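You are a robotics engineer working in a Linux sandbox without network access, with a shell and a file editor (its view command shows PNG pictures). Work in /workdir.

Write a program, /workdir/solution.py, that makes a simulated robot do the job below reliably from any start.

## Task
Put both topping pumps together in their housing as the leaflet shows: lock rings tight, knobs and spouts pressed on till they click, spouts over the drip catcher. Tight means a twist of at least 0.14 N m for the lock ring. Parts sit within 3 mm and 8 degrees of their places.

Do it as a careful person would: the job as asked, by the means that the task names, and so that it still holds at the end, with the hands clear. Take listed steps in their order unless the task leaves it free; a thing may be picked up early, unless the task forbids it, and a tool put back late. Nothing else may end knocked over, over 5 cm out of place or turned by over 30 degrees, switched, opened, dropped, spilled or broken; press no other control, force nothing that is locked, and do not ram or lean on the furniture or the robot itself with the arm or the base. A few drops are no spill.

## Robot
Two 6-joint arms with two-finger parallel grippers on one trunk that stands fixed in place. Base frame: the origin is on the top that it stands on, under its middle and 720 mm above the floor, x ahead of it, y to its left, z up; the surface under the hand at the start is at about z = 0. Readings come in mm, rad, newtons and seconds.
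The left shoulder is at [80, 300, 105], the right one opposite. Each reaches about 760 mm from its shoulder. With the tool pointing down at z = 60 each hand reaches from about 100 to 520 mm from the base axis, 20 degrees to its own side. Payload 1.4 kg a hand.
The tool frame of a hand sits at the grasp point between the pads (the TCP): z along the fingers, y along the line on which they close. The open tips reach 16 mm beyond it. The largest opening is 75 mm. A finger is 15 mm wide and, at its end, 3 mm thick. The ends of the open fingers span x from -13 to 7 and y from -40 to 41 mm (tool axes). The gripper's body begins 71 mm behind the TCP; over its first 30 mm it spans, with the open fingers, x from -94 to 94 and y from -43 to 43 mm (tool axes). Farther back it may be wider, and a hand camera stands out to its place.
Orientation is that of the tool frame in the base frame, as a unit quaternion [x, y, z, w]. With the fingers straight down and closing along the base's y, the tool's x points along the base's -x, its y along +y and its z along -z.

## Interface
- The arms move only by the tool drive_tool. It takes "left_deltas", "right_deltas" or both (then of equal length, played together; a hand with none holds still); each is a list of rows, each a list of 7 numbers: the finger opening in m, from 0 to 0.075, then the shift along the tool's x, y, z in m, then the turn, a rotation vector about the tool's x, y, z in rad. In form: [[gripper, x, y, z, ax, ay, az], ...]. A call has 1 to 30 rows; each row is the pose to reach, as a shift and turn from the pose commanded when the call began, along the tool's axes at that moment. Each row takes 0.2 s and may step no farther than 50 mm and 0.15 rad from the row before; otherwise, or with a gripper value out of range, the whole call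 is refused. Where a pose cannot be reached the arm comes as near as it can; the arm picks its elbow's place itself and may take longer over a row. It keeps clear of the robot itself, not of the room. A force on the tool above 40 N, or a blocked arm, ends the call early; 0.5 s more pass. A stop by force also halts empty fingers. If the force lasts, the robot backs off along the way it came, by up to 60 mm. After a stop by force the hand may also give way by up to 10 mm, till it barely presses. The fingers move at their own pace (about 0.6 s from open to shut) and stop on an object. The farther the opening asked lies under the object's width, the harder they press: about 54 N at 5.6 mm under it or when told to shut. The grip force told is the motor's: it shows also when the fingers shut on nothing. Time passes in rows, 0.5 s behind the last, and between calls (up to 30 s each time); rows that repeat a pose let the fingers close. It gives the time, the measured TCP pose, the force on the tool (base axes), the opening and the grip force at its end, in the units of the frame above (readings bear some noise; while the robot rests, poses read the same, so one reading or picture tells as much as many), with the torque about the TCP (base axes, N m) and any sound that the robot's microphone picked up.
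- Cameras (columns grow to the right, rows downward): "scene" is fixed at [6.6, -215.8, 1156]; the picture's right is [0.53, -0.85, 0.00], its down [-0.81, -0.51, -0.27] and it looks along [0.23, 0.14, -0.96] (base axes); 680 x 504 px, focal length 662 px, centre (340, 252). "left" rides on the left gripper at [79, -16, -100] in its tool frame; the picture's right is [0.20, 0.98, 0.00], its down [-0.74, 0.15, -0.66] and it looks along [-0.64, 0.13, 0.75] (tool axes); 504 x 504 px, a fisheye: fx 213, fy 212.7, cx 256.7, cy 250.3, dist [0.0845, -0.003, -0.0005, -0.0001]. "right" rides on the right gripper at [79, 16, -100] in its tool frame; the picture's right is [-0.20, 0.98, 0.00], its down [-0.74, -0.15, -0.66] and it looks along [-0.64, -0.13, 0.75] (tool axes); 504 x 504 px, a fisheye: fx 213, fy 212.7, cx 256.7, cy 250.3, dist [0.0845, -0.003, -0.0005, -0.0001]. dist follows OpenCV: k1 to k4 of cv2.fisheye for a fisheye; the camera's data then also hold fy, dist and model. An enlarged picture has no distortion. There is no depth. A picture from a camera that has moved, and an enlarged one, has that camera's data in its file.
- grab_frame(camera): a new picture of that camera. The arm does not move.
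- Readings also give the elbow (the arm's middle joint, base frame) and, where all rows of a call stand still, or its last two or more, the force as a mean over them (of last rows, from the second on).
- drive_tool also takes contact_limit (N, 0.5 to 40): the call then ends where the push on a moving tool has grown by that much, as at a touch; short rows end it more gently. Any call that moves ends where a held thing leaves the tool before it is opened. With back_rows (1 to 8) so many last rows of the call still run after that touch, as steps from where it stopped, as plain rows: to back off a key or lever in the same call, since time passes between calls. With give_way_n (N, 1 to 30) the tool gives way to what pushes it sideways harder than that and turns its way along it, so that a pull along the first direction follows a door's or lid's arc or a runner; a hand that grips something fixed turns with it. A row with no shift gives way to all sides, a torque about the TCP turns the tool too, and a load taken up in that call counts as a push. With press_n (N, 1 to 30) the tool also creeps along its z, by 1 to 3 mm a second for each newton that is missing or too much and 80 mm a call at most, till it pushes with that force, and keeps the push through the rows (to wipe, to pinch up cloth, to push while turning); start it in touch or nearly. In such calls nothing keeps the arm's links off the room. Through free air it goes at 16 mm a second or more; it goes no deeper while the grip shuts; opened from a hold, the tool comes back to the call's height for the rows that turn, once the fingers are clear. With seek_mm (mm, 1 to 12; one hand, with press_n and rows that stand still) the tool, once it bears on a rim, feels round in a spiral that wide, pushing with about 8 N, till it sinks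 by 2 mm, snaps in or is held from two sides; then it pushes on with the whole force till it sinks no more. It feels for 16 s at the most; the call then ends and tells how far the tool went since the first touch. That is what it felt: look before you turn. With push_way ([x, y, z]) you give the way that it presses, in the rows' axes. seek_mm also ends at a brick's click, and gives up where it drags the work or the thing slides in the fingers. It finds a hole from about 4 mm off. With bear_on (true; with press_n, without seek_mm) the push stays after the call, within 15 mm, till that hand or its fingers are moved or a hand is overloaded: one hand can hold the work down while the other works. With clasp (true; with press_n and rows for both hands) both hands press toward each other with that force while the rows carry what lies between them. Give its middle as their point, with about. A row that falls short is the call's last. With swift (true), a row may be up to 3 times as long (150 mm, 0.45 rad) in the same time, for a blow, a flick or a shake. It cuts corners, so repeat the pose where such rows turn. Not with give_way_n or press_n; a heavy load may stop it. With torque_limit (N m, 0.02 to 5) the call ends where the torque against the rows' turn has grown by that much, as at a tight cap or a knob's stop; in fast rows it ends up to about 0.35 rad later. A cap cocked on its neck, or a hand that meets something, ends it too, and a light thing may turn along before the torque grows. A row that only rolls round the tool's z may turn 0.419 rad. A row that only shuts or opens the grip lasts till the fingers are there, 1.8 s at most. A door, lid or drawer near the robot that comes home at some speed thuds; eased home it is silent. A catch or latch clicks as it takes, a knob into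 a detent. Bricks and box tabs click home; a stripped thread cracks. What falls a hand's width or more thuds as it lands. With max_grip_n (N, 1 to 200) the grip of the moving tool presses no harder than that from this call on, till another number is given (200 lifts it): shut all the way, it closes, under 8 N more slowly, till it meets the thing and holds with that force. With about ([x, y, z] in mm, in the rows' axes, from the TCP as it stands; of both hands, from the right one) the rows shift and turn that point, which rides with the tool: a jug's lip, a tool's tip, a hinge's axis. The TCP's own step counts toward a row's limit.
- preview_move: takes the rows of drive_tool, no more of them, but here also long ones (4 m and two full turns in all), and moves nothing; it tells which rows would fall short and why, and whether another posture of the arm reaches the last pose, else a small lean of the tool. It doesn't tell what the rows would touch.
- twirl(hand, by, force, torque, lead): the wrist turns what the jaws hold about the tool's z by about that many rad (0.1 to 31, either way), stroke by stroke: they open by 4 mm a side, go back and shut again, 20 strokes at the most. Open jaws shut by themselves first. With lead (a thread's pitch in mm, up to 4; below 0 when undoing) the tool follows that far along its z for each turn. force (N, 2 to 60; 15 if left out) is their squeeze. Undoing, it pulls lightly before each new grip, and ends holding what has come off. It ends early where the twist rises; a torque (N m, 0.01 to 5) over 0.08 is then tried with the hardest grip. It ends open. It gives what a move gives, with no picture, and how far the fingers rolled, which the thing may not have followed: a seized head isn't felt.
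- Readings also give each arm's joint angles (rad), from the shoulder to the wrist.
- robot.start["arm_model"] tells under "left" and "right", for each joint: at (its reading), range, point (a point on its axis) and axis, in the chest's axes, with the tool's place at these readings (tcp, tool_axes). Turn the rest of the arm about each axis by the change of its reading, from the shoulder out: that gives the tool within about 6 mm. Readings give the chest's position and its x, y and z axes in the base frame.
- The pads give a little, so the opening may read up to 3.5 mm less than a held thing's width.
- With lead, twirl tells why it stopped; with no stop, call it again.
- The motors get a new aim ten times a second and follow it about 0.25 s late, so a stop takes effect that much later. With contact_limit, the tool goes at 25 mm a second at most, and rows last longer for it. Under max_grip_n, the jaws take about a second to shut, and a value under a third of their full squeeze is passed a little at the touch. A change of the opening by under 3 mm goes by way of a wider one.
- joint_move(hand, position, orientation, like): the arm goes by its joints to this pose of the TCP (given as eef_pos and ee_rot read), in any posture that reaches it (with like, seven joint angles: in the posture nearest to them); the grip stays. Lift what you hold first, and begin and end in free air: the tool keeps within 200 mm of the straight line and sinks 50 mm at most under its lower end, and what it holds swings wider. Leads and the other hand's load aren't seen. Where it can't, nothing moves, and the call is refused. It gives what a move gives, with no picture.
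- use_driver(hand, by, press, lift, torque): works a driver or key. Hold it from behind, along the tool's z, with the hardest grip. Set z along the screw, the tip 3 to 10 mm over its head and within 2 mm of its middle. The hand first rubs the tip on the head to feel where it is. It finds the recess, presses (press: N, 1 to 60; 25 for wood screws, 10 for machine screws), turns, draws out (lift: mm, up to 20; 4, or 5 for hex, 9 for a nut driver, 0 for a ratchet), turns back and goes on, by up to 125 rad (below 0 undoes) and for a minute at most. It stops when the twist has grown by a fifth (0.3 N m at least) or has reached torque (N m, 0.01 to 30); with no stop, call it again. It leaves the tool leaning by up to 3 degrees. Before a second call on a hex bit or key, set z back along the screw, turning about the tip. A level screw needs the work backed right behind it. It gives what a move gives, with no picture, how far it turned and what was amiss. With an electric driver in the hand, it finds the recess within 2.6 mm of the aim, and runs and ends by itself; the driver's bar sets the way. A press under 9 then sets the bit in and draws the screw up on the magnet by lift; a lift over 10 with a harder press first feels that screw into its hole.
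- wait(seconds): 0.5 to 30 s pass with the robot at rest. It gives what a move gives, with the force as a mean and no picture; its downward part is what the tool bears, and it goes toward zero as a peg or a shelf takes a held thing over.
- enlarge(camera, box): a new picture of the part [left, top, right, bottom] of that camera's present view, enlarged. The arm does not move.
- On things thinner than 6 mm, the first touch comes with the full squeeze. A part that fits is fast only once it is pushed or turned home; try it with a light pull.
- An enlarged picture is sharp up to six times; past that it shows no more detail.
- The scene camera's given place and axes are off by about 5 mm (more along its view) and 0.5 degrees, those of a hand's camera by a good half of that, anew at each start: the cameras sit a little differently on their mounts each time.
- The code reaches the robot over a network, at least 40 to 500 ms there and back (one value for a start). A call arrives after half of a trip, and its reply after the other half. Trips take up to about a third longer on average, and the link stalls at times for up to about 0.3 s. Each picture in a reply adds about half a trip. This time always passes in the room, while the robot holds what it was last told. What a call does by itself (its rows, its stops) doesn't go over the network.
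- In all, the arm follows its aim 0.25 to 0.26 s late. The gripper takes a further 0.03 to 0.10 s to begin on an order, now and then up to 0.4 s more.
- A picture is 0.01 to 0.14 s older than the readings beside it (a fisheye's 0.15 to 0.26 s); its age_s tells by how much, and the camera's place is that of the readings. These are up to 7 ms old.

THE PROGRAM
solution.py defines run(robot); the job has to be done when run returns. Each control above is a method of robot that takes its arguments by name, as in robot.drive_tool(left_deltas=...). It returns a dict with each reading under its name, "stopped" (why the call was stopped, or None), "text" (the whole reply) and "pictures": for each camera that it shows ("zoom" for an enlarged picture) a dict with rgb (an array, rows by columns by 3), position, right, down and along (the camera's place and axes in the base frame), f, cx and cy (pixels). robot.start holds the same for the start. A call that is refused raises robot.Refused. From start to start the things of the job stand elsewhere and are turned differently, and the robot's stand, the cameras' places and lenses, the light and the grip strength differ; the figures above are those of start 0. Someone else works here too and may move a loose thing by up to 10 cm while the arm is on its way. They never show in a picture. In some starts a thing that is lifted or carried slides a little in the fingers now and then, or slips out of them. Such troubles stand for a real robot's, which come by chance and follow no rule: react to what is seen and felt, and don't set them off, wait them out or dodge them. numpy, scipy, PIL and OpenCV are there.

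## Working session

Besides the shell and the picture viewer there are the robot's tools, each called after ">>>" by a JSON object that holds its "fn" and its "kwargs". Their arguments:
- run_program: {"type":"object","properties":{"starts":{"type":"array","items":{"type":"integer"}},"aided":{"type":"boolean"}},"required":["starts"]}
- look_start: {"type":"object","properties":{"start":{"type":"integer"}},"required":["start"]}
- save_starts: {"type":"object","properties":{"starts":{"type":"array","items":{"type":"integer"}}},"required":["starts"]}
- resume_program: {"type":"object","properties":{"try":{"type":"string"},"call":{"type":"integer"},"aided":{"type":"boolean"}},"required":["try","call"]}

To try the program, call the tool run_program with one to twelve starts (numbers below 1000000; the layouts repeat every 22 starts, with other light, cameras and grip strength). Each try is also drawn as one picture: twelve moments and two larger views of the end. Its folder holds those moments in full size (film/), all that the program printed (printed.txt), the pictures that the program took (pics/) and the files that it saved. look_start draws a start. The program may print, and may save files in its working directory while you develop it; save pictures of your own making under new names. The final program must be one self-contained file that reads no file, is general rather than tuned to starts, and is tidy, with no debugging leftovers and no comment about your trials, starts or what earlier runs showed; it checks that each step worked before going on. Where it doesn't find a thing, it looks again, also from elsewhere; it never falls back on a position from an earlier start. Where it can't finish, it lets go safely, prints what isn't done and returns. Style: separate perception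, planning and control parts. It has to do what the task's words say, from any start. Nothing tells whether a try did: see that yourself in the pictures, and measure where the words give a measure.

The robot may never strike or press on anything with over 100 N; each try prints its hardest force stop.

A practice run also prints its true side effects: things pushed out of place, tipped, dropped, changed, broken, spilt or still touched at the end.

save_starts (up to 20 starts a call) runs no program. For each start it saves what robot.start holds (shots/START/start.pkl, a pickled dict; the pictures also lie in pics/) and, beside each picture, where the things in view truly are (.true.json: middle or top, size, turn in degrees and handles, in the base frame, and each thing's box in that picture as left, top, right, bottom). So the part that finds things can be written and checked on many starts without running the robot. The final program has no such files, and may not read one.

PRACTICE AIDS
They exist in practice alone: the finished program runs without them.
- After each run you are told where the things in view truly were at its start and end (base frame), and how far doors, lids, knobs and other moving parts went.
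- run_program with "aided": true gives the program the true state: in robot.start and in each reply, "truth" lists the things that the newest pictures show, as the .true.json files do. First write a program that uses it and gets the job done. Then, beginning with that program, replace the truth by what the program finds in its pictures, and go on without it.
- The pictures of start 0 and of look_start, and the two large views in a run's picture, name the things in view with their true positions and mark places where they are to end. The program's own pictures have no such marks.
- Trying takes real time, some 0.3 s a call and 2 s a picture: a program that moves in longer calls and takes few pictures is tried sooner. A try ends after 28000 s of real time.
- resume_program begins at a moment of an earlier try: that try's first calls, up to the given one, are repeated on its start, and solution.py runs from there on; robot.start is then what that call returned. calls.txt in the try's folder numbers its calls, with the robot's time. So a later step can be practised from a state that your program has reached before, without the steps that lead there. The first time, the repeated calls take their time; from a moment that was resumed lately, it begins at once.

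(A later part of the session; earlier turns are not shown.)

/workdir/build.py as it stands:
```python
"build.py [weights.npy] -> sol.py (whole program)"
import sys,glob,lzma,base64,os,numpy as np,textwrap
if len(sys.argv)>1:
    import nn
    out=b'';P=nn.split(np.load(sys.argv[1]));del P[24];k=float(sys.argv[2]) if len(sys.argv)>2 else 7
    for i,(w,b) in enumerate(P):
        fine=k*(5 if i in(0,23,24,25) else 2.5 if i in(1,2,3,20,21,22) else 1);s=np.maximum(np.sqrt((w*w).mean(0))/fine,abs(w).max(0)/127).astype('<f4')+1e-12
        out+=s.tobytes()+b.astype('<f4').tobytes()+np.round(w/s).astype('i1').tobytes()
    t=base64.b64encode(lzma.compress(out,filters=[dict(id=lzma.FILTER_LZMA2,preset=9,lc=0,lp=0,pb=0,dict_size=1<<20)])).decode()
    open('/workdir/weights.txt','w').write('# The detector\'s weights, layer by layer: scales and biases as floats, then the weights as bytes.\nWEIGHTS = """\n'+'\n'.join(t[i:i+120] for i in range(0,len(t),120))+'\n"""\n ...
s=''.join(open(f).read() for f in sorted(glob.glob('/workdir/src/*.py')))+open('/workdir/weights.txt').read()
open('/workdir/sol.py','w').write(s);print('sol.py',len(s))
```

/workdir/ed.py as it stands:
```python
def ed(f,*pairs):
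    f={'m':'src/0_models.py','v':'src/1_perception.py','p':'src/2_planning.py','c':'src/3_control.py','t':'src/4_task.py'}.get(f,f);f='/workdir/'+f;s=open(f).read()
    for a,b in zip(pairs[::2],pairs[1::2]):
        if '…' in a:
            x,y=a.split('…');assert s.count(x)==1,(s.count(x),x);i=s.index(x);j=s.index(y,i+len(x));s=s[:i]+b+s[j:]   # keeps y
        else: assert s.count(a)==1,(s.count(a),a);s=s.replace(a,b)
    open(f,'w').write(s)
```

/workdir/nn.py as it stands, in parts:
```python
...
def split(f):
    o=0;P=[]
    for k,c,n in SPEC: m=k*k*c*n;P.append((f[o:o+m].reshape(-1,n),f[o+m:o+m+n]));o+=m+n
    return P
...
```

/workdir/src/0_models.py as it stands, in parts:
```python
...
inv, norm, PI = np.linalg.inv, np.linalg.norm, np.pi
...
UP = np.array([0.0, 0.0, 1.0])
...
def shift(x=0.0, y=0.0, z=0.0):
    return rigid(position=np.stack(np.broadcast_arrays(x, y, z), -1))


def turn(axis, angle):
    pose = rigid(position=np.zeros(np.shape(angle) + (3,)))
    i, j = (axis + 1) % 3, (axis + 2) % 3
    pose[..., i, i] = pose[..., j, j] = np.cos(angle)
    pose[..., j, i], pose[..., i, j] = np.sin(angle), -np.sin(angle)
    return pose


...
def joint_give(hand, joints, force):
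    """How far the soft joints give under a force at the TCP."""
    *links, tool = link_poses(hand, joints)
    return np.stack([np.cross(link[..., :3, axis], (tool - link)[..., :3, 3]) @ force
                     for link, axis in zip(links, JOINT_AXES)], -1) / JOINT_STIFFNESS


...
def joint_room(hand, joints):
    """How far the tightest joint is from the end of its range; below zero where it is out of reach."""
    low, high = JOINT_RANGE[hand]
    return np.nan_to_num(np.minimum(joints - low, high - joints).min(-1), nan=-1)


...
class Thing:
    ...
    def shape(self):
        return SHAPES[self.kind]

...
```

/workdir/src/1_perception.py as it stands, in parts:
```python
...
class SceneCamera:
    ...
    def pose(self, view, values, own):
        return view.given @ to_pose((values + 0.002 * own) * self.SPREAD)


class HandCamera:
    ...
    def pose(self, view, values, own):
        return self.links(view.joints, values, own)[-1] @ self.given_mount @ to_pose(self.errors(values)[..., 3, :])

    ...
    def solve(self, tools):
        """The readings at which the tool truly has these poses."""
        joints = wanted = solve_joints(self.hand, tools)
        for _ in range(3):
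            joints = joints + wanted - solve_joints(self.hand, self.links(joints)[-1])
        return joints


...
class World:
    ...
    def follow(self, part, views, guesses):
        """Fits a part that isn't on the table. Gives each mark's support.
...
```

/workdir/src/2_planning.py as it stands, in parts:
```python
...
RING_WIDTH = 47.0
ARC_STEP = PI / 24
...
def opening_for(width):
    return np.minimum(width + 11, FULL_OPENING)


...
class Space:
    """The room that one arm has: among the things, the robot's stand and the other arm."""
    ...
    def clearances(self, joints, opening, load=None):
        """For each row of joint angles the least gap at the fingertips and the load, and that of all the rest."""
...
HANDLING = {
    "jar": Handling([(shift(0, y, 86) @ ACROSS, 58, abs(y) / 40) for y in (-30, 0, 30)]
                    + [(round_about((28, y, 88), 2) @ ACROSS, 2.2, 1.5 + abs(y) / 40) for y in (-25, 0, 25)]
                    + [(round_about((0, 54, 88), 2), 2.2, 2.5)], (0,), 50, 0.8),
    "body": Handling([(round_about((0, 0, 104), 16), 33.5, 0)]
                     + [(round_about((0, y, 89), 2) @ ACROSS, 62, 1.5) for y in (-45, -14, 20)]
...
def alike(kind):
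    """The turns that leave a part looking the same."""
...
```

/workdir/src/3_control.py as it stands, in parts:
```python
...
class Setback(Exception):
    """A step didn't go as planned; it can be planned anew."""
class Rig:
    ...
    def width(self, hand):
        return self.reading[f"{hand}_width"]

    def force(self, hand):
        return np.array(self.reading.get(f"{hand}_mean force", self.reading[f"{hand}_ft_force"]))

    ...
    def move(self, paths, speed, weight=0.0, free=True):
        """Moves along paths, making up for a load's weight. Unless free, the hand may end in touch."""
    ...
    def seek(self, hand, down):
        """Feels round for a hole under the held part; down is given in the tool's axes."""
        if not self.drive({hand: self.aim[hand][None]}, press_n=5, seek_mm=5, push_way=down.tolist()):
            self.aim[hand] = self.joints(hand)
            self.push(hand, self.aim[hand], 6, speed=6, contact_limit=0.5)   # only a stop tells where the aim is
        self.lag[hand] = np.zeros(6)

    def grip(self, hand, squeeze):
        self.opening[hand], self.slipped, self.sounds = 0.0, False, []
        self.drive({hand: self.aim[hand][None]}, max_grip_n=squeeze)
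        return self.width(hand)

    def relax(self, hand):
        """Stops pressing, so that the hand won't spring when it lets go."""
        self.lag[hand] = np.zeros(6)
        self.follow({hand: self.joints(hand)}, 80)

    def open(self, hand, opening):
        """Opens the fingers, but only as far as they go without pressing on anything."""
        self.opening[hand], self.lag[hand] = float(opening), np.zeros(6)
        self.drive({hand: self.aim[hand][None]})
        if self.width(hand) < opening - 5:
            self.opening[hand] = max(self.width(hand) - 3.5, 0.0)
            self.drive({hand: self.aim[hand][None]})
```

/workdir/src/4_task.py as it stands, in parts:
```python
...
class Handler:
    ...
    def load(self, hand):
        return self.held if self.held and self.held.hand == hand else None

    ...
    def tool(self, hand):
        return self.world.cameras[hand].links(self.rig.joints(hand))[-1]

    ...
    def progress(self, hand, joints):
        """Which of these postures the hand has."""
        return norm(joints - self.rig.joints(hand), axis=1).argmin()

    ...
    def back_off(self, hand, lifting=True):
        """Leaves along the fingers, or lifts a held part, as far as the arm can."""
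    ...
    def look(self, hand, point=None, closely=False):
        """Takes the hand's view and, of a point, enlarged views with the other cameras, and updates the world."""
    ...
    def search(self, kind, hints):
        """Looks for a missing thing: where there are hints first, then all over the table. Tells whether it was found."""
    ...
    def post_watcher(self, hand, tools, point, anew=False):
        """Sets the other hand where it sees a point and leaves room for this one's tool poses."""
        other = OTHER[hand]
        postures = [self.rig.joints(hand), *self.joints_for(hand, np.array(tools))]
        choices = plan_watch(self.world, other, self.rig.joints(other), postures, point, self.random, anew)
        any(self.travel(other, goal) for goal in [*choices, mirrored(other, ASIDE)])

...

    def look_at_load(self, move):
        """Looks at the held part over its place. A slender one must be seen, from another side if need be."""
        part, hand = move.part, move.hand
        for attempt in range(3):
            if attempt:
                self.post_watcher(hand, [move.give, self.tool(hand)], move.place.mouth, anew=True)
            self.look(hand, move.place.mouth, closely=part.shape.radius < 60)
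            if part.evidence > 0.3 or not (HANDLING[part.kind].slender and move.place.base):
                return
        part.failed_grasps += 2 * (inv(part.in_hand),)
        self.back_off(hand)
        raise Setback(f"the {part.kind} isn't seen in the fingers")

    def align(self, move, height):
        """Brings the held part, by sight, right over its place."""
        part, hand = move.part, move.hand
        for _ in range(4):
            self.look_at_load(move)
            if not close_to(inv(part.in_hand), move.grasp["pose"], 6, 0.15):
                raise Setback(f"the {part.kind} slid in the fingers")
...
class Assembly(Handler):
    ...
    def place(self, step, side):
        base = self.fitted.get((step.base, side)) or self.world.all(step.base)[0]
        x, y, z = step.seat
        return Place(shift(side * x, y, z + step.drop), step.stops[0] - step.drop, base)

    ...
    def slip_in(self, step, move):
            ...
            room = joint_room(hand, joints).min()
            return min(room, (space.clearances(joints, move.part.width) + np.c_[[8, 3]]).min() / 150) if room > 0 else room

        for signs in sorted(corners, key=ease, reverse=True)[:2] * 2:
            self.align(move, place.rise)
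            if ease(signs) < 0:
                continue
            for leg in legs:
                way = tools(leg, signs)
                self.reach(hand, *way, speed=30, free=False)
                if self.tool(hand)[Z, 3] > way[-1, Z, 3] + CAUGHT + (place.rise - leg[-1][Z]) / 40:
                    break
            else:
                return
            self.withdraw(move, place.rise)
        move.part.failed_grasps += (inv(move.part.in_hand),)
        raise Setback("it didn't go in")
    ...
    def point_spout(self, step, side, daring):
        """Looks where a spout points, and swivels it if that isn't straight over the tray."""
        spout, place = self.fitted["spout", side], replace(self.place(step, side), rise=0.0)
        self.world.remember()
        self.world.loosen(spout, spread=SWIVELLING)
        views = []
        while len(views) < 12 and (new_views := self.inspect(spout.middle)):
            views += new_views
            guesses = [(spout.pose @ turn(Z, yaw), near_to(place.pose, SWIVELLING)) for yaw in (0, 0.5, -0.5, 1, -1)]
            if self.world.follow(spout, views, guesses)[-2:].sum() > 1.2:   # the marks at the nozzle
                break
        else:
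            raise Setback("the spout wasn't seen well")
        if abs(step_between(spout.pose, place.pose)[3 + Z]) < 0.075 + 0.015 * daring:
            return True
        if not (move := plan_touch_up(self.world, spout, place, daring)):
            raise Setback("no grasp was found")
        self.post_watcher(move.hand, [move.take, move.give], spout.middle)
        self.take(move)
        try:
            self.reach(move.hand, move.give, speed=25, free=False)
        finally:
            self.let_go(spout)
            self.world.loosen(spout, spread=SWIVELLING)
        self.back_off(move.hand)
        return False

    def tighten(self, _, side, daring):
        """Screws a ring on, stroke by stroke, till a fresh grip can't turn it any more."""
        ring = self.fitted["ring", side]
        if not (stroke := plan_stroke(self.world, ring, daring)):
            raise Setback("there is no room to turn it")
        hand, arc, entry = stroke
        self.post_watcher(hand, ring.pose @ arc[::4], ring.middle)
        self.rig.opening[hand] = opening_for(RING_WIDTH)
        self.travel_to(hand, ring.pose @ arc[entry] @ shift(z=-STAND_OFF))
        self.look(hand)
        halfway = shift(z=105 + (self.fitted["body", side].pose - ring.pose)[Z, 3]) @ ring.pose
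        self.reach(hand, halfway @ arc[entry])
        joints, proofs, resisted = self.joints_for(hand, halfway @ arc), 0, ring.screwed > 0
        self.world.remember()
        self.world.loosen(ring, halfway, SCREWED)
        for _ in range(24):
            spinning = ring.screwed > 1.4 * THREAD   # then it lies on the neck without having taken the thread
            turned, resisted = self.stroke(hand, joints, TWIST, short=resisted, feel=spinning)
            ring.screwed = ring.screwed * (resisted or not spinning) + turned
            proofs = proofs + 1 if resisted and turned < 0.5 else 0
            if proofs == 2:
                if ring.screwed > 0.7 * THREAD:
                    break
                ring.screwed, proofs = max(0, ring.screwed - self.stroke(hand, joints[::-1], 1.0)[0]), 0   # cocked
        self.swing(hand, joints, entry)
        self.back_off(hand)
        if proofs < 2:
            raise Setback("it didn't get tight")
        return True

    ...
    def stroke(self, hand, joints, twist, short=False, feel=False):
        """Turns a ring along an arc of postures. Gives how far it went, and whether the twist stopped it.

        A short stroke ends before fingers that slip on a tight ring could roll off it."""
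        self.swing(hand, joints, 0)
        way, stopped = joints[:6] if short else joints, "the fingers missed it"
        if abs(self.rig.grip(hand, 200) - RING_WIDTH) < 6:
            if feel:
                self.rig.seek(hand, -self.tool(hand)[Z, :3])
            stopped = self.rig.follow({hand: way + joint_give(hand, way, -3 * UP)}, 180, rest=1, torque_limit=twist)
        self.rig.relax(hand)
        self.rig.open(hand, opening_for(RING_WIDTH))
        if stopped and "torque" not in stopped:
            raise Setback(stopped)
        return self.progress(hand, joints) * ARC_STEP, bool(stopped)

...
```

```bash
cd /workdir && cat > t_ring.py <<'E'
import re,glob,sys,numpy as np
for f in sorted(glob.glob('runs/02[34]_*/log.txt')):
    out=[];prev=None
    for l in open(f):
        if 'tighten ring' in l: out.append('\n   |')
        m=re.search(r"\. [lr] (\d+) (\{.*?\})? *\[(.*?)\] F \[.*?\] T (\[.*?\]) w ([\d.]+) (.*)",l)
        if not m: continue
        p=np.array(m[3].split(),float);T=eval(m[4]);w=float(m[5])
        if m[2] and 'torque_limit' in m[2]:
            out.append(f"{m[1]}{'S' if 'torque grew' in m[6] else 'L' if 'left the' in m[6] else ''}:{T[2]-prev[1][2]:.2f}/{w-prev[2]:.1f}")
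        prev=p,T,w
    print(f[5:17],*out)
E
python3 t_ring.py | cut -c1-260
```

```text
023_start133 
   | 30:0.11/-0.1 2:-0.04/0.2 30:0.05/-0.3 2:-0.07/0.0 30:0.06/0.0 2:-0.03/0.0 30S:-0.07/0.0 9S:0.01/0.0 9S:0.03/0.0 
   | 30:0.04/-0.2 5:-0.01/0.0 30:0.00/0.0 5:-0.05/0.0 30:0.06/0.0 5:-0.02/-0.2 30S:-0.03/0.0 9S:0.00/0.0 9S:0.09/0.0
023_start137 
   | 30:0.09/0.0 1:-0.04/0.0 30:-0.02/0.0 1:-0.01/0.0 30:0.04/0.0 1:-0.04/0.0 30:0.03/0.0 1:-0.02/0.0 30S:0.05/0.0 9S:-0.06/0.0 
   | 30:0.08/0.0 5:-0.02/0.0 30:0.02/0.0 5:0.02/0.0 30:0.00/0.0 5:0.11/0.0 30S:0.00/0.0 9S:-0.01/0.0 9S:-0.02/0.0
023_start139 
   | 30:0.03/0.0 2:0.00/0.0 30:-0.03/0.0 2:0.02/0.0 30:0.01/0.0 2:0.00/0.0 30S:-0.06/0.0 9S:-0.12/0.0 9S:-0.11/0.0 
   | 30:0.03/0.0 30:0.12/0.0 30:0.08/0.0 30:-0.01/0.0 30S:-0.03/0.0 9S:-0.05/0.0 9S:0.04/0.4
023_start143 
   | 30:0.09/0.0 10:-0.05/0.0 30:0.11/0.0 10:-0.07/0.0 30:0.04/0.0 10:-0.04/0.0 30S:0.14/-0.8 9S:0.11/0.1 9S:0.06/0.2
023_start144 
   | 30:0.04/0.0 11:-0.02/0.0 30:0.05/0.0 11:-0.04/0.0 30:0.08/0.0 11:-0.02/0.0 30S:0.01/0.0 9S:0.08/0.0 
   | 30:0.04/-0.2 4:-0.02/0.0 30:0.04/0.0 4:-0.07/0.0 30:0.08/0.0 4:-0.08/0.0 30S:-0.02/0.0 9S:-0.12/0.0 9S:0.03/0.0
023_start148 
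   | 30:0.08/0.0 5:-0.03/0.0 30:0.10/0.0 5:-0.08/0.0 30:0.06/0.0 5:-0.01/0.0 30S:-0.14/-0.1 9S:0.09/-0.2 9S:-0.04/0.0 
   | 30:0.10/-0.1 11:-0.08/0.0 30:0.03/0.0 11:0.00/0.0 30:0.07/0.0 11:-0.06/0.0 30S:-0.12/-1.1 9S:0.09/-0.2 9S:0.08/-0.3
023_start151 
   | 27:0.10/0.2 27:0.05/0.0 27:0.08/0.0 27:-0.03/0.0 27S:0.06/0.0 9S:0.03/0.3 9S:0.13/-0.2 
   | 13:-0.01/0.0 13:0.05/0.0 13:0.02/0.0 13:0.05/-0.3 13:0.03/0.3 13:0.08/0.0 13:0.02/0.0 13:0.06/0.0 13:0.06/0.0 13:0.07/0.0 13:0.04/0.0 13S:-0.05/0.0 9S:-0.09/0.0 9S:0.14/0.0
023_start153 
   | 30:0.04/0.0 2:0.03/0.0 30:0.02/0.0 2:0.01/0.0 30:0.03/0.0 2:-0.02/0.0 30S:-0.01/0.0 9S:0.00/0.0 9S:-0.03/0.0 
   | 30:0.13/0.0 30:0.03/0.0 30:0.05/0.0 30:0.06/0.0 30S:-0.17/0.0 9S:-0.12/0.0 9S:-0.01/-0.3
024_start157 
   | 30:-0.02/-0.4 2:-0.01/0.0 30:0.02/0.1 2:0.01/0.0 30:0.00/0.0 2:0.03/0.0 30S:-0.02/0.0 9S:0.01/0.0 9S:0.05/0.0 
   | 30:0.05/-0.1 4:-0.02/0.0 30:0.06/0.0 4:-0.03/0.0 30:-0.01/0.0 4:-0.02/0.0 30S:-0.05/0.0 9S:-0.04/0.2 9S:0.11/0.0
024_start160 
   | 30:0.15/-0.6 6:-0.06/0.0 30:0.00/0.0 6:0.01/0.0 30:0.09/0.0 6:-0.03/0.0 30S:-0.08/-0.1 9S:0.00/0.0 9S:-0.05/0.0 
   | 30:0.06/0.0 11:-0.03/0.0 30:0.12/0.0 11:-0.06/0.0 30:0.18/0.0 11:-0.08/0.0 30S:0.06/0.0 9:1.06/-1.4 30S:0.02/0.0 9S:-0.04/0.0
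024_start163 
   | 30:0.08/0.0 2:-0.05/0.0 30:-0.06/0.0 2:0.03/0.0 30:-0.02/0.0 2:0.06/0.0 30S:-0.16/0.0 9S:-0.02/0.0 9S:-0.08/0.0 
   | 30:0.02/0.4 4:-0.03/0.0 30:0.05/-0.1 4:-0.10/0.0 30:0.06/0.0 4:-0.03/0.0 30S:-0.05/0.0 9S:-0.01/0.0 9S:-0.09/0.0
024_start164 
   | 30:0.02/0.0 2:-0.03/0.0 30:0.08/0.0 2:-0.06/0.0 30:0.08/0.0 2:-0.06/0.0 30:0.23/-0.4 2:-0.02/0.0 30S:-0.11/0.0 9S:0.02/-0.3 
   | 24:0.07/0.0 24:0.02/0.0 24:0.08/0.1 24:0.02/0.0 24:0.02/0.0 24S:-0.05/0.7 9:1.04/-0.8 24S:0.00/0.3 9S:0.09/-0.7
024_start167 
   | 25:0.07/-0.2 25:0.02/0.0 25:0.08/-0.3 25S:-0.09/0.0 9:0.01/0.0 25:0.02/0.0 25S:0.08/0.0 9:0.51/-1.8 25S:0.08/-0.9 9:0.56/-1.4 25S:0.09/-0.4 9:0.53/-1.3 25S:-0.02/-0.3 9:0.48/-1.2 25S:0.05/-45.8 10S:-0.07/-0.1 10S:-0.07/0.0 
   | 27:0.04/0.0 27:0.09/0.0 27:0.03/0.0 27:0.04/0.0 27S:-0.01/0.0 9S:0.08/0.7 9:1.15/-0.8 27S:0.11/0.0 9S:0.04/0.2
024_start168 
   | 24:0.03/0.0 24:0.03/0.0 24:0.09/0.0 24S:-0.01/0.0 9:0.01/0.0 24:0.04/0.0 24S:-0.10/-0.1 9S:0.04/0.0 9S:0.04/-1.3 
   | 30:0.06/0.1 2:-0.01/0.0 30:-0.03/0.0 2:0.07/0.0 30:0.05/0.1 2:0.03/0.0 30S:-0.08/0.1 9S:-0.15/0.0 9S:0.08/0.0
024_start169 
   | 25:0.01/0.0 25S:-0.07/0.0 9:0.05/0.0 25S:-0.04/0.0 9:0.09/0.0 25:-0.03/0.0 25S:-0.04/-0.1 9S:-0.14/0.0 9S:0.04/0.0 
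   | 18:0.06/0.0 18:0.04/0.0 18:0.03/0.0 18:0.01/0.0 18:0.05/0.0 18:-0.03/0.0 18S:0.00/0.0 9:0.00/-0.1 18S:-0.05/0.0 9S:0.07/-1.5 9:0.12/-2.4 18S:0.05/-45.4 9S:0.01/0.4 9:0.48/-1.5 18L:-0.08/-45.1 
   | 9:0.57/-1.1 19S:0.07/0.4 9:0.51/-1.9 19S:0.14/-0.7 9:0.82/-1.2 20S:0.04/0.0 9:0.36/-1.9 19L:-0.07/-45.4 
   | 9:0.15/-2.9 19S:0.03/0.4 9:0.88/-1.1 19L:-0.01/-45.4 
   | 9:0.40/-3.0 20S:-0.04/-0.2 9S:0.06/-0.7 20:-0.03/0.0 9:0.00/0.0 20S:0.11/-0.6 9:0.30/-1.1 20L:-0.08/-45.5 
   | 9:0.87/-0.4 20S:-0.05/-1.4 9:0.30/-1.7 20S:0.03/-0.9 9:0.34/-2.8 20S:0.02/-0.9 9:0.32/-0.9 20S:0.12/-0.7 9:0.47/-1.3 20S:0.10/-1.0 9:0.36/-1.2 20L:0.01/-45.9 
   | 9S:-0.02/-0.6 9:0.31/-0.7 20L:-0.12/-46.0 
   | 9:1.00/-0.4 20S:0.01/-1.2 9:0.35/-1.2 20L:0.01/-45.8 
   | 9:0.38/-2.1 20S:0.00/-0.8 9:0.61/-0.9 20S:0.01/-0.6 9:0.83/0.1 20S:-0.02/-0.6 9:0.99/-0.2 20S:0.02/-0.5 9:0.41/-1.8 20S:0.05/-0.7 10S:-0.02/0.0 10S:-0.05/0.0
024_start171 
   | 30:-0.01/0.0 4:0.04/0.0 30:0.09/0.0 4:-0.07/0.0 30:0.05/0.0 4:-0.05/0.0 30S:0.03/0.4 9:0.76/-0.4 30S:0.08/0.5 9:0.69/-0.4 30S:0.14/0.0 9S:0.04/0.6 
   | 30S:-0.05/0.0 9:0.00/-0.1 30S:-0.01/0.0 9:0.03/0.0 30:-0.04/-0.1 30S:-0.07/0.0 9S:-0.02/0.0 9S:-0.01/-0.4
```

```bash
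cd /workdir && ls runs/024_start171/ | grep "ck1[0-2]" | tr '\n' ' '; grep -n '"housing"\|"catcher"' -A7 src/0_models.py | head -40; cat > t_tmp.py <<'E'
from rl import *
import sol,harness,time
from sol import *
np.set_printoptions(suppress=True,precision=2,linewidth=200)
for ck in (1039,1083,1128,1207):
    job=harness.load(f'runs/024_start171/ck{ck}.pkl');w=job.world;part=job.held;place=job.place(STEPS[-1],0);hand=part.hand
    space=Space(w,hand);corner,legs=LEAD_INS['catcher']
    give=min([place.pose@t@inv(part.in_hand) for t in alike('catcher')],key=lambda g:norm(g-job.tool(hand)))
    print(ck,inv(part.in_hand)[:3,3],np.array(space.clearances(space.model.solve(shift(z=np.array([0,18]))@give),part.width)).ravel())
    for sx,sy in((1,1),(1,.5),(1,.25),(.5,.25),(0,0)):
        out=[]
        for signs in [(x,y) for x in(-1,1) for y in(-1,1)]:
            x,y,z,dx,dy=(np.array(legs[0]+legs[1])*[*signs,1,*signs]*[1,1,1,sx,sy]).T
            pivot=place.pose@shift(*np.multiply(corner,signs))
            q=space.model.solve(pivot@shift(x,y,z)@turn(X,-dy)@turn(Y,dx)@inv(pivot)@give)
            out.append((round(joint_room(hand,q).min(),2),*np.array(space.clearances(q,part.width)).min(1).round()))
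        print('  ',sx,sy,*np.array(out))
E
python3 t_tmp.py
```

```text
ck1024.pkl ck1039.pkl ck1053.pkl ck1083.pkl ck1097.pkl ck110.pkl ck1128.pkl ck1146.pkl ck1171.pkl ck1184.pkl ck1207.pkl ck1222.pkl ck1237.pkl ck1252.pkl ck1267.pkl ck1282.pkl ck1297.pkl 254:    "housing": Shape(1, corners("outer corner", 100, (-33.7, 99), 82) + corners("inner corner", 82.2, (-24, 88.9), 82)
255-                     + corners("tray corner", 100, (-99,), 10.7)
256-                     + [("brown label", (-51.9, -34, 57.1)), ("red label", (51.9, -34, 57.1))],
257-                     [block(-100, 100, -33.7, 99, 0, 82), block(-100, 100, -99, 0, 0, 9), block(-100, 100, -99, -95, 0, 15),
258-                      block(-100, -92, -99, 0, 0, 15), block(92, 100, -99, 0, 0, 15)], flat=True),
259-    "left board": board_shape(-1),
260-    "right board": board_shape(1),
261-    "leaflet": Shape(1, [("step 1", (-200.6, 46.4, 252.9)), ("step 4", (200.6, 46.4, 252.9)), ("step 7", (2, 0.2, 169.7)),
--
284:    "catcher": Shape(1, corners("catcher corner", 88.3, (-24.3, 24.3), 19),
285-                     tub(90, 26, 19, 2.5) + [block(x - 1.5, x + 1.5, -25, 25, 0, 18) for x in range(-72, 73, 18)], symmetry=2),
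286-}
287-LIFT = 45.0   # a part is lifted straight off the table by this much
288-
289-
290-@dataclass(eq=False)
291-class Thing:
1039 [36.   -0.24 22.13] [ 7.12 25.12 -2.75 -1.19]
   1 1 [-1. nan nan] [  0.21   6.   -27.  ] [-1. nan nan] [  0.14   6.   -11.  ]
   1 0.5 [  0.03   6.   -18.  ] [  0.21   6.   -23.  ] [-1. nan nan] [ 0.14  6.   -6.  ]
   1 0.25 [  0.11   6.   -13.  ] [  0.2   6.  -20. ] [-1. nan nan] [ 0.12  6.   -4.  ]
   0.5 0.25 [  0.09   6.   -12.  ] [  0.18   6.   -18.  ] [-1. nan nan] [ 0.16  6.   -4.  ]
   0 0 [ 0.15  6.   -8.  ] [  0.08   6.   -13.  ] [  0.14   6.   -11.  ] [ 0.13  6.   -7.  ]
1083 [18.    5.19 21.8 ] [ 6.23 24.23 -4.37  1.75]
   1 1 [  0.15   5.   -13.  ] [  0.45   5.   -22.  ] [-1. nan nan] [  0.38   5.   -16.  ]
   1 0.5 [  0.3   5.  -13. ] [  0.45   5.   -19.  ] [  0.17   5.   -12.  ] [  0.38   5.   -15.  ]
   1 0.25 [  0.37   5.   -13.  ] [  0.45   5.   -17.  ] [  0.26   5.   -12.  ] [  0.38   5.   -14.  ]
   0.5 0.25 [  0.35   5.   -12.  ] [  0.43   5.   -15.  ] [  0.3   5.  -11. ] [  0.41   5.   -13.  ]
   0 0 [  0.39   5.   -12.  ] [  0.35   5.   -11.  ] [  0.4   5.  -10. ] [  0.38   5.   -10.  ]
1128 [ 17.99 -13.29  21.27] [ 6.24 12.77  4.44  2.26]
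   1 1 [-1. nan nan] [  0.22   2.   -21.  ] [-1. nan nan] [ 0.15  2.   -9.  ]
   1 0.5 [ 0.04  5.   -6.  ] [  0.22   4.   -17.  ] [-1. nan nan] [  0.15   4.   -10.  ]
   1 0.25 [ 0.12  5.   -2.  ] [  0.21   5.   -14.  ] [-1. nan nan] [ 0.13  5.   -9.  ]
   0.5 0.25 [ 0.1  5.  -1. ] [  0.19   5.   -12.  ] [0.01 5.   0.  ] [ 0.17  5.   -6.  ]
   0 0 [ 0.16  5.   -1.  ] [ 0.1  5.  -6. ] [ 0.15  5.   -4.  ] [ 0.14  5.   -3.  ]
1207 [18.   -5.44 21.28] [ 6.28 20.66  3.99  2.27]
   1 1 [-1. nan nan] [  0.19   5.   -19.  ] [-1. nan nan] [  0.12   5.   -10.  ]
   1 0.5 [ -0.01   5.   -13.  ] [  0.19   5.   -12.  ] [-1. nan nan] [ 0.12  5.   -8.  ]
   1 0.25 [ 0.09  5.   -5.  ] [ 0.18  5.   -8.  ] [-1. nan nan] [ 0.1  5.  -7. ]
   0.5 0.25 [ 0.06  5.   -6.  ] [ 0.16  5.   -7.  ] [-1. nan nan] [ 0.14  5.   -5.  ]
   0 0 [ 0.12  5.   -2.  ] [ 0.05  5.   -1.  ] [ 0.11  5.   -3.  ] [ 0.1  5.  -1. ]
```

```bash
cd /workdir && cat > e.py <<'E'
from ed import ed
ed('t','    def look_at_load(self, move):…    def align(self',
'''    def look_at_load(self, move):
        """Looks at the held part over its place; at a slender one from other sides too, till it is seen.

        If the opening has changed since the grip, it has moved and must be seen clearly."""
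        part, hand, evidence = move.part, move.hand, 0.0
        moved = abs(self.rig.width(hand) - part.width) > 0.3
        for attempt in range(3):
            if attempt:
                self.post_watcher(hand, [move.give, self.tool(hand)], move.place.mouth, anew=True)
            self.look(hand, move.place.mouth, closely=part.shape.radius < 60)
            evidence += part.evidence
            if evidence > (1.2 if moved else 0.3) or not (HANDLING[part.kind].slender and move.place.base):
                return
        if moved:
            part.failed_grasps += 2 * (inv(part.in_hand),)
            self.back_off(hand)
            raise Setback(f"the {part.kind} isn't seen in the fingers")

''',
'        corners = [(x, y) for x in (-1, 1) for y in (-1, 1) if x * place.offset[X, 3] >= 0]…            for leg in legs:',
'''        choices = [((x, y), share) for x in (-1, 1) for y in (-1, 1) for share in (1, 0.6, 0.35)
                   if x * place.offset[X, 3] >= 0]

        def tools(leg, signs, share):
            x, y, z, dip_x, dip_y = (np.array(leg) * [*signs, 1, *signs]).T
            pivot = place.pose @ shift(*np.multiply(corner, signs))
            return pivot @ shift(x, y, z) @ turn(X, -share * dip_y) @ turn(Y, share * dip_x) @ inv(pivot) @ move.give

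        def ease(choice):
            """Where there is room, a steep dip is best; where there is none, whatever comes nearest."""
            joints = space.model.solve(tools(np.minimum(legs[0] + legs[1], [3, 3, 100, 1, 1]), *choice))
            if not (room := joint_room(hand, joints).min()) > 0:
                return -1
            room = min(room, (space.clearances(joints, move.part.width) + np.c_[[8, 3]]).min() / 150)
            return room + choice[1] * (room > 0)

        for choice in sorted(choices, key=ease, reverse=True)[:2] * 2:
            self.align(move, place.rise)
            if ease(choice) < -0.02:
                continue
''',
'way = tools(leg, signs)','way = tools(leg, *choice)',
'[-2:].sum() > 1.2:','[-2:].sum() > 1.2 - 0.25 * daring:',
'proofs = proofs + 1 if resisted and turned < 0.5 else 0','proofs = proofs + 1 if resisted and turned < 0.7 else 0',
'        """Turns a ring along an arc of postures. Gives how far it went, and whether the twist stopped it.',
'        """Turns a ring along an arc of postures. Gives how far the hand went, and whether the ring withstood the twist.',
'        way, stopped = joints[:6] if short else joints, "the fingers missed it"…    def recover',
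'''        way, width = joints[:6] if short else joints, self.rig.grip(hand, 200)
        stopped = strained = False
        if abs(width - RING_WIDTH) < 6:
            if feel:
                self.rig.seek(hand, -self.tool(hand)[Z, :3])
            at_rest = self.rig.torque(hand)[Z]
            stopped = self.rig.follow({hand: way + joint_give(hand, way, -3 * UP)}, 180, rest=1, torque_limit=twist)
            strained = self.rig.torque(hand)[Z] - at_rest > 1.4 * twist or self.rig.width(hand) < width - 0.9
        empty = abs(self.rig.width(hand) - RING_WIDTH) > 6
        self.rig.relax(hand)
        self.rig.open(hand, opening_for(RING_WIDTH))
        if empty or stopped and "torque" not in stopped:
            raise Setback("the fingers missed it" if empty else stopped)
        return self.progress(hand, joints) * ARC_STEP, bool(stopped or strained)

''')
ed('c','    def force(self, hand):…    def heard','''    def torque(self, hand):
        return self.reading[f"{hand}_ft_torque"]

''')
E
grep -n "rig.force\|self.force" src/*.py; python3 e.py; cp ema.npy ema_e.npy; python3 build.py ema_e.npy; tail -2 label.log; cat stub.py
```

```text
sol.py 522955
leaflet [606.  -2.  -2.] 0.16 {'bro': 0.36, 'red': 0.12} 024:171 777 views 1778 crops 28112 labels
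import os,sys
os.environ['OPENBLAS_NUM_THREADS']='1'
sys.path.insert(0,'/workdir')
from harness import run
```

>>> {"fn": "run_program", "kwargs": {"starts": [172,174,158,175,156,161,165,173], "aided": true}}

```text
start 172: the program ran to its end; ended at 1334 s after 908 calls; force stops 0; side effects: none; picture: runs/025_start172/film.png
truly, at the start (base frame, mm): pump housing middle [302.0, -232.0, 41.0], turned -90.0 degrees; drip catcher middle [386.0, -720.0, 10.0], turned 47.0 degrees; pump jar middle [465.0, 152.0, 56.0], turned -111.0 degrees; pump body middle [453.0, -10.0, 65.0], turned 16.0 degrees; valve ball middle [129.0, 75.0, 8.0], turned -145.0 degrees; return spring middle [456.0, -177.0, 35.0], turned 124.0 degrees; plunger middle [333.0, 114.0, 50.0], turned 8.0 degrees; pump jar middle [507.0, -527.0, 55.0], turned -146.0 degrees; pump body middle [69.0, -595.0, 26.0], turned -2.0 degrees; valve ball middle [393.0, -450.0, 16.0], turned 50.0 degrees; return spring middle [-8.0, -519.0, 11.0], turned 128.0 degrees; plunger middle [156.0, -386.0, 42.0], turned 70.0 degrees; lock ring middle [367.0, 25.0, 17.0], turned -175.0 degrees; pump knob middle [438.0, -123.0, 13.0], turned -159.0 degrees; spout middle [273.0, 66.0, 16.0], turned 53.0 degrees; lock ring middle [455.0, -234.0, 9.0], turned 85.0 degrees
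truly, at the end (base frame, mm): pump housing middle [302.0, -232.0, 41.0], turned -90.0 degrees; drip catcher middle [235.0, -231.0, 19.0], turned 91.0 degrees; pump jar middle [335.0, -180.0, 62.0], turned 91.0 degrees; pump body middle [336.0, -283.0, 83.0], turned -89.0 degrees; plunger middle [351.0, -179.0, 146.0], turned -19.0 degrees; pump jar middle [336.0, -283.0, 62.0], turned -89.0 degrees; pump body middle [335.0, -180.0, 83.0], turned -89.0 degrees; plunger middle [353.0, -283.0, 146.0], turned 160.0 degrees; lock ring middle [351.0, -180.0, 137.0], turned -146.0 degrees; pump knob middle [351.0, -179.0, 191.0], turned -143.0 degrees; spout middle [266.0, -181.0, 145.0], turned -88.0 degrees; lock ring middle [352.0, -283.0, 137.0], turned -1.0 degrees; pump knob middle [353.0, -283.0, 191.0], turned -155.0 degrees; spout middle [267.0, -285.0, 145.0], turned -88.0 degrees; teal drying board middle [338.0, -470.0, 23.0], turned -90.0 degrees
jar: the jar slid in the fingers
body: the body wasn't seen where it had been
done 17 fitted 17 missing []

start 174: the program ran to its end; ended at 1326 s after 686 calls; force stops 0; side effects: none; picture: runs/025_start174/film.png
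truly, at the start (base frame, mm): pump housing middle [303.0, 25.0, 41.0], turned -90.0 degrees; drip catcher middle [247.0, -415.0, 10.0], turned 20.0 degrees; pump jar middle [435.0, 413.0, 55.0], turned -57.0 degrees; pump body middle [413.0, 222.0, 65.0], turned -90.0 degrees; valve ball middle [138.0, 113.0, 8.0], turned -94.0 degrees; return spring middle [209.0, 421.0, 35.0], turned 92.0 degrees; plunger middle [362.0, 315.0, 50.0], turned -1.0 degrees; pump jar middle [495.0, -339.0, 56.0], turned -117.0 degrees; pump body middle [424.0, -131.0, 65.0], turned 104.0 degrees; valve ball middle [569.0, -244.0, 8.0], turned 73.0 degrees; return spring middle [467.0, 13.0, 35.0], turned 123.0 degrees; plunger middle [23.0, -144.0, 42.0], turned 29.0 degrees; lock ring middle [311.0, 489.0, 9.0], turned 19.0 degrees; pump knob middle [253.0, 289.0, 21.0], turned 21.0 degrees; spout middle [298.0, 161.0, 14.0], turned -98.0 degrees; lock ring middle [195.0, -119.0, 14.0], turned -158.0 degrees
truly, at the end (base frame, mm): pump housing middle [303.0, 25.0, 41.0], turned -90.0 degrees; drip catcher middle [236.0, 25.0, 19.0], turned -90.0 degrees; pump jar middle [336.0, 77.0, 62.0], turned -90.0 degrees; pump body middle [337.0, 76.0, 83.0], turned -89.0 degrees; plunger middle [353.0, 76.0, 146.0], turned -2.0 degrees; pump jar middle [336.0, -27.0, 62.0], turned -89.0 degrees; pump body middle [336.0, -27.0, 83.0], turned -89.0 degrees; plunger middle [352.0, -27.0, 146.0], turned -151.0 degrees; lock ring middle [353.0, 76.0, 137.0], turned 24.0 degrees; pump knob middle [353.0, 76.0, 191.0], turned 21.0 degrees; spout middle [268.0, 75.0, 145.0], turned -89.0 degrees; lock ring middle [352.0, -27.0, 137.0], turned 101.0 degrees; pump knob middle [352.0, -27.0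, 191.0], turned -11.0 degrees; spout middle [267.0, -29.0, 145.0], turned -88.0 degrees
spout: the spout doesn't lie as planned
done 17 fitted 17 missing []

start 158: the program ran to its end; ended at 1241 s after 941 calls; force stops 0; side effects: none; picture: runs/025_start158/film.png
truly, at the start (base frame, mm): pump housing middle [325.0, -212.0, 41.0], turned -94.0 degrees; drip catcher middle [364.0, -765.0, 10.0], turned -175.0 degrees; pump jar middle [384.0, 79.0, 58.0], turned -142.0 degrees; pump body middle [413.0, -28.0, 65.0], turned -90.0 degrees; return spring middle [350.0, 169.0, 35.0], turned 3.0 degrees; plunger middle [84.0, -48.0, 42.0], turned -152.0 degrees; pump jar middle [583.0, -566.0, 50.0], turned 160.0 degrees; pump body middle [413.0, -422.0, 65.0], turned -90.0 degrees; valve ball middle [66.0, -161.0, 8.0], turned -164.0 degrees; return spring middle [242.0, -398.0, 43.0], turned -52.0 degrees; plunger middle [374.0, -485.0, 50.0], turned 14.0 degrees; lock ring middle [90.0, 54.0, 9.0], turned 173.0 degrees; pump knob middle [402.0, 176.0, 13.0], turned 170.0 degrees; spout middle [200.0, 76.0, 17.0], turned 0.0 degrees; lock ring middle [375.0, -665.0, 9.0], turned 114.0 degrees; pump knob middle [475.0, -342.0, 13.0], turned -96.0 degrees
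truly, at the end (base frame, mm): pump housing middle [325.0, -212.0, 41.0], turned -94.0 degrees; drip catcher middle [258.0, -209.0, 19.0], turned 86.0 degrees; pump jar middle [355.0, -266.0, 62.0], turned -95.0 degrees; pump body middle [362.0, -162.0, 83.0], turned -95.0 degrees; plunger middle [378.0, -164.0, 146.0], turned 157.0 degrees; pump jar middle [361.0, -162.0, 62.0], turned 86.0 degrees; pump body middle [355.0, -266.0, 83.0], turned -95.0 degrees; plunger middle [371.0, -268.0, 146.0], turned 86.0 degrees; lock ring middle [377.0, -163.0, 137.0], turned -42.0 degrees; pump knob middle [378.0, -164.0, 191.0], turned 120.0 degrees; spout middle [287.0, -260.0, 145.0], turned -96.0 degrees; lock ring middle [371.0, -268.0, 137.0], turned -156.0 degrees; pump knob middle [371.0, -268.0, 191.0], turned -146.0 degrees; spout middle [293.0, -156.0, 145.0], turned -96.0 degrees; teal drying board middle [338.0, -470.0, 23.0], turned -90.0 degrees
spring: the spring slid in the fingers
plunger: the plunger slid in the fingers
plunger: the plunger slid in the fingers
spout: the fingers didn't get round the spout
catcher: stopped in row 6 (left hand): the held thing left the tool; the commanded pose is now the measured one
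catcher: the catcher slid in the fingers
done 17 fitted 17 missing []

start 175: the program ran to its end; ended at 1119 s after 798 calls; force stops 0; side effects: none; picture: runs/025_start175/film.png
truly, at the start (base frame, mm): pump housing middle [317.0, 169.0, 41.0], turned -89.0 degrees; drip catcher middle [375.0, -314.0, 10.0], turned -44.0 degrees; pump jar middle [377.0, 537.0, 58.0], turned -153.0 degrees; pump body middle [413.0, 372.0, 65.0], turned -90.0 degrees; valve ball middle [119.0, 88.0, 8.0], turned -62.0 degrees; return spring middle [451.0, 270.0, 11.0], turned -179.0 degrees; plunger middle [238.0, 567.0, 42.0], turned 174.0 degrees; pump jar middle [452.0, -149.0, 58.0], turned -25.0 degrees; pump body middle [418.0, -27.0, 65.0], turned -93.0 degrees; valve ball middle [62.0, 180.0, 8.0], turned 55.0 degrees; return spring middle [68.0, 110.0, 35.0], turned -124.0 degrees; plunger middle [344.0, -113.0, 50.0], turned 118.0 degrees; lock ring middle [129.0, 521.0, 9.0], turned 143.0 degrees; pump knob middle [277.0, 337.0, 21.0], turned -140.0 degrees; spout middle [239.0, 401.0, 16.0], turned -92.0 degrees; lock ring middle [260.0, -175.0, 17.0], turned -168.0 degrees
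truly, at the end (base frame, mm): pump housing middle [316.0, 168.0, 41.0], turned -89.0 degrees; drip catcher middle [249.0, 167.0, 19.0], turned 91.0 degrees; pump jar middle [348.0, 221.0, 62.0], turned 90.0 degrees; pump body middle [348.0, 221.0, 83.0], turned -90.0 degrees; plunger middle [363.0, 221.0, 146.0], turned 100.0 degrees; pump jar middle [350.0, 118.0, 62.0], turned 91.0 degrees; pump body middle [351.0, 118.0, 83.0], turned -88.0 degrees; plunger middle [367.0, 119.0, 146.0], turned -91.0 degrees; lock ring middle [364.0, 221.0, 137.0], turned 127.0 degrees; pump knob middle [363.0, 221.0, 191.0], turned -169.0 degrees; spout middle [279.0, 221.0, 145.0], turned -90.0 degrees; lock ring middle [367.0, 119.0, 137.0], turned -172.0 degrees; pump knob middle [367.0, 119.0, 191.0], turned 151.0 degrees; spout middle [282.0, 116.0, 145.0], turned -88.0 degrees
ball: the ball slid in the fingers
brown knob: the brown knob doesn't lie as planned
spout: the place is out of reach
done 17 fitted 17 missing []

start 156: the program ran to its end; ended at 1238 s after 807 calls; force stops 0; side effects: none; picture: runs/025_start156/film.png
truly, at the start (base frame, mm): pump housing middle [303.0, 175.0, 41.0], turned -90.0 degrees; drip catcher middle [385.0, -253.0, 10.0], turned -179.0 degrees; pump jar middle [380.0, 571.0, 55.0], turned -3.0 degrees; pump body middle [413.0, 372.0, 65.0], turned -90.0 degrees; valve ball middle [105.0, 484.0, 8.0], turned 148.0 degrees; return spring middle [503.0, 573.0, 35.0], turned 109.0 degrees; plunger middle [134.0, 363.0, 42.0], turned -7.0 degrees; pump jar middle [406.0, -132.0, 58.0], turned 0.0 degrees; pump body middle [413.0, -22.0, 65.0], turned -90.0 degrees; valve ball middle [245.0, -173.0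, 16.0], turned -172.0 degrees; return spring middle [471.0, 79.0, 11.0], turned 176.0 degrees; plunger middle [147.0, 306.0, 42.0], turned 43.0 degrees; lock ring middle [294.0, 321.0, 17.0], turned 65.0 degrees; pump knob middle [116.0, 588.0, 13.0], turned 111.0 degrees; spout middle [311.0, 545.0, 8.0], turned -116.0 degrees; lock ring middle [451.0, 155.0, 9.0], turned 141.0 degrees
truly, at the end (base frame, mm): pump housing middle [303.0, 175.0, 41.0], turned -90.0 degrees; drip catcher middle [236.0, 175.0, 19.0], turned 90.0 degrees; pump jar middle [336.0, 227.0, 62.0], turned -91.0 degrees; pump body middle [336.0, 227.0, 83.0], turned -91.0 degrees; plunger middle [352.0, 227.0, 146.0], turned 124.0 degrees; pump jar middle [337.0, 123.0, 62.0], turned -91.0 degrees; pump body middle [337.0, 123.0, 83.0], turned -91.0 degrees; plunger middle [353.0, 123.0, 146.0], turned -171.0 degrees; lock ring middle [353.0, 123.0, 137.0], turned 121.0 degrees; pump knob middle [352.0, 227.0, 191.0], turned 110.0 degrees; spout middle [267.0, 227.0, 145.0], turned -90.0 degrees; lock ring middle [352.0, 227.0, 137.0], turned -129.0 degrees; pump knob middle [353.0, 123.0, 191.0], turned -107.0 degrees; spout middle [268.0, 124.0, 145.0], turned -90.0 degrees
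jar: it didn't go in
spring: the spring slid in the fingers
done 17 fitted 17 missing []

start 161: the program ran to its end; ended at 1239 s after 818 calls; force stops 0; side effects: none; picture: runs/025_start161/film.png
truly, at the start (base frame, mm): pump housing middle [287.0, 184.0, 41.0], turned 93.0 degrees; drip catcher middle [516.0, -274.0, 10.0], turned -153.0 degrees; pump jar middle [334.0, 592.0, 50.0], turned -113.0 degrees; pump body middle [270.0, 355.0, 65.0], turned -85.0 degrees; valve ball middle [524.0, 529.0, 8.0], turned -168.0 degrees; return spring middle [375.0, 491.0, 43.0], turned -67.0 degrees; plunger middle [99.0, 191.0, 42.0], turned -13.0 degrees; pump jar middle [518.0, -116.0, 55.0], turned -117.0 degrees; pump body middle [387.0, -27.0, 65.0], turned 13.0 degrees; valve ball middle [434.0, 243.0, 8.0], turned 175.0 degrees; return spring middle [247.0, 39.0, 43.0], turned 69.0 degrees; plunger middle [189.0, -229.0, 42.0], turned 85.0 degrees; lock ring middle [116.0, 470.0, 9.0], turned 123.0 degrees; pump knob middle [230.0, 580.0, 13.0], turned -100.0 degrees; spout middle [195.0, 603.0, 8.0], turned 132.0 degrees; lock ring middle [349.0, -150.0, 17.0], turned -34.0 degrees
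truly, at the end (base frame, mm): pump housing middle [287.0, 184.0, 41.0], turned 93.0 degrees; drip catcher middle [355.0, 186.0, 19.0], turned -87.0 degrees; pump jar middle [251.0, 234.0, 62.0], turned -88.0 degrees; pump body middle [257.0, 132.0, 83.0], turned 93.0 degrees; plunger middle [241.0, 131.0, 146.0], turned -68.0 degrees; pump jar middle [257.0, 131.0, 62.0], turned -87.0 degrees; pump body middle [252.0, 234.0, 83.0], turned 92.0 degrees; plunger middle [236.0, 233.0, 146.0], turned 146.0 degrees; lock ring middle [241.0, 131.0, 137.0], turned -27.0 degrees; pump knob middle [241.0, 131.0, 191.0], turned 0.0 degrees; spout middle [326.0, 135.0, 145.0], turned 92.0 degrees; lock ring middle [236.0, 233.0, 137.0], turned -3.0 degrees; pump knob middle [236.0, 233.0, 191.0], turned 2.0 degrees; spout middle [321.0, 235.0, 145.0], turned 91.0 degrees
jar: the jar doesn't lie as planned
brown knob: it didn't click
done 17 fitted 17 missing []

start 165: the program ran to its end; ended at 1356 s after 832 calls; force stops 0; side effects: none; picture: runs/025_start165/film.png
truly, at the start (base frame, mm): pump housing middle [303.0, -125.0, 41.0], turned -90.0 degrees; drip catcher middle [317.0, -628.0, 10.0], turned -130.0 degrees; pump jar middle [372.0, 223.0, 58.0], turned 21.0 degrees; pump body middle [517.0, 261.0, 57.0], turned -157.0 degrees; valve ball middle [65.0, -99.0, 8.0], turned -112.0 degrees; return spring middle [453.0, -122.0, 35.0], turned 106.0 degrees; plunger middle [287.0, 68.0, 50.0], turned -100.0 degrees; pump jar middle [387.0, -460.0, 58.0], turned -29.0 degrees; pump body middle [542.0, -435.0, 57.0], turned -159.0 degrees; valve ball middle [144.0, -25.0, 8.0], turned 63.0 degrees; return spring middle [384.0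, -286.0, 43.0], turned -76.0 degrees; plunger middle [126.0, -290.0, 9.0], turned -84.0 degrees; lock ring middle [450.0, -43.0, 9.0], turned 21.0 degrees; pump knob middle [103.0, 83.0, 13.0], turned 84.0 degrees; spout middle [381.0, 73.0, 16.0], turned 173.0 degrees; lock ring middle [448.0, -195.0, 9.0], turned 179.0 degrees
truly, at the end (base frame, mm): pump housing middle [303.0, -126.0, 41.0], turned -90.0 degrees; drip catcher middle [235.0, -125.0, 19.0], turned 90.0 degrees; pump jar middle [336.0, -74.0, 62.0], turned 90.0 degrees; pump body middle [337.0, -75.0, 83.0], turned -90.0 degrees; plunger middle [353.0, -176.0, 146.0], turned -149.0 degrees; pump jar middle [337.0, -176.0, 62.0], turned -90.0 degrees; pump body middle [337.0, -176.0, 83.0], turned -90.0 degrees; lock ring middle [353.0, -176.0, 137.0], turned 59.0 degrees; pump knob middle [103.0, 83.0, 13.0], turned 84.0 degrees; spout middle [268.0, -75.0, 145.0], turned -91.0 degrees; pump knob middle [353.0, -176.0, 191.0], turned -57.0 degrees; spout middle [268.0, -176.0, 145.0], turned -91.0 degrees
plunger: the fingers missed the plunger
plunger: the fingers missed the plunger
plunger: the fingers didn't get round the plunger
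plunger: the fingers missed the plunger
plunger: the fingers missed the plunger
plunger: the fingers missed the plunger
plunger: the fingers missed the plunger
plunger: the fingers missed the plunger
GIVEUP plunger
ring: the fingers missed it
done 14 fitted 14 missing []

start 173: the program ran to its end; ended at 1276 s after 763 calls; force stops 0; side effects: none; picture: runs/025_start173/film.png
truly, at the start (base frame, mm): pump housing middle [388.0, -228.0, 41.0], turned 7.0 degrees; drip catcher middle [306.0, -726.0, 10.0], turned -153.0 degrees; pump jar middle [413.0, 72.0, 58.0], turned -90.0 degrees; pump body middle [384.0, 191.0, 57.0], turned 92.0 degrees; return spring middle [133.0, 149.0, 35.0], turned 20.0 degrees; pump jar middle [386.0, -577.0, 58.0], turned -144.0 degrees; pump body middle [413.0, -422.0, 65.0], turned -90.0 degrees; valve ball middle [85.0, -432.0, 8.0], turned 111.0 degrees; return spring middle [196.0, -230.0, 35.0], turned 60.0 degrees; plunger middle [601.0, -553.0, 42.0], turned 94.0 degrees; lock ring middle [250.0, 197.0, 9.0], turned -124.0 degrees; pump knob middle [136.0, 29.0, 13.0], turned 2.0 degrees; spout middle [449.0, -36.0, 18.0], turned -110.0 degrees; lock ring middle [33.0, -461.0, 9.0], turned -147.0 degrees; pump knob middle [158.0, -545.0, 13.0], turned 97.0 degrees; spout middle [197.0, -310.0, 8.0], turned -84.0 degrees
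truly, at the end (base frame, mm): pump housing middle [388.0, -228.0, 41.0], turned 7.0 degrees; drip catcher middle [397.0, -295.0, 19.0], turned -173.0 degrees; pump jar middle [332.0, -202.0, 62.0], turned -173.0 degrees; pump body middle [434.0, -188.0, 83.0], turned 6.0 degrees; plunger middle [432.0, -172.0, 146.0], turned 171.0 degrees; pump jar middle [435.0, -188.0, 62.0], turned -173.0 degrees; pump body middle [332.0, -202.0, 83.0], turned 7.0 degrees; plunger middle [330.0, -186.0, 146.0], turned 146.0 degrees; lock ring middle [330.0, -186.0, 137.0], turned -163.0 degrees; pump knob middle [330.0, -186.0, 191.0], turned 34.0 degrees; spout middle [442.0, -257.0, 145.0], turned 6.0 degrees; lock ring middle [433.0, -172.0, 137.0], turned 23.0 degrees; pump knob middle [432.0, -172.0, 191.0], turned 119.0 degrees; spout middle [340.0, -270.0, 145.0], turned 7.0 degrees
ball: the arm fell short
ball: the arm fell short
ring: the arm fell short
spout: the spout doesn't lie as planned
spout: the fingers missed the spout
spout: the spout doesn't lie as planned
spout: no grasp was found
spout: no grasp was found
spout: no grasp was found
spout: no grasp was found
spout: no grasp was found
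spout: the spout wasn't seen where it had been
done 17 fitted 17 missing []
```

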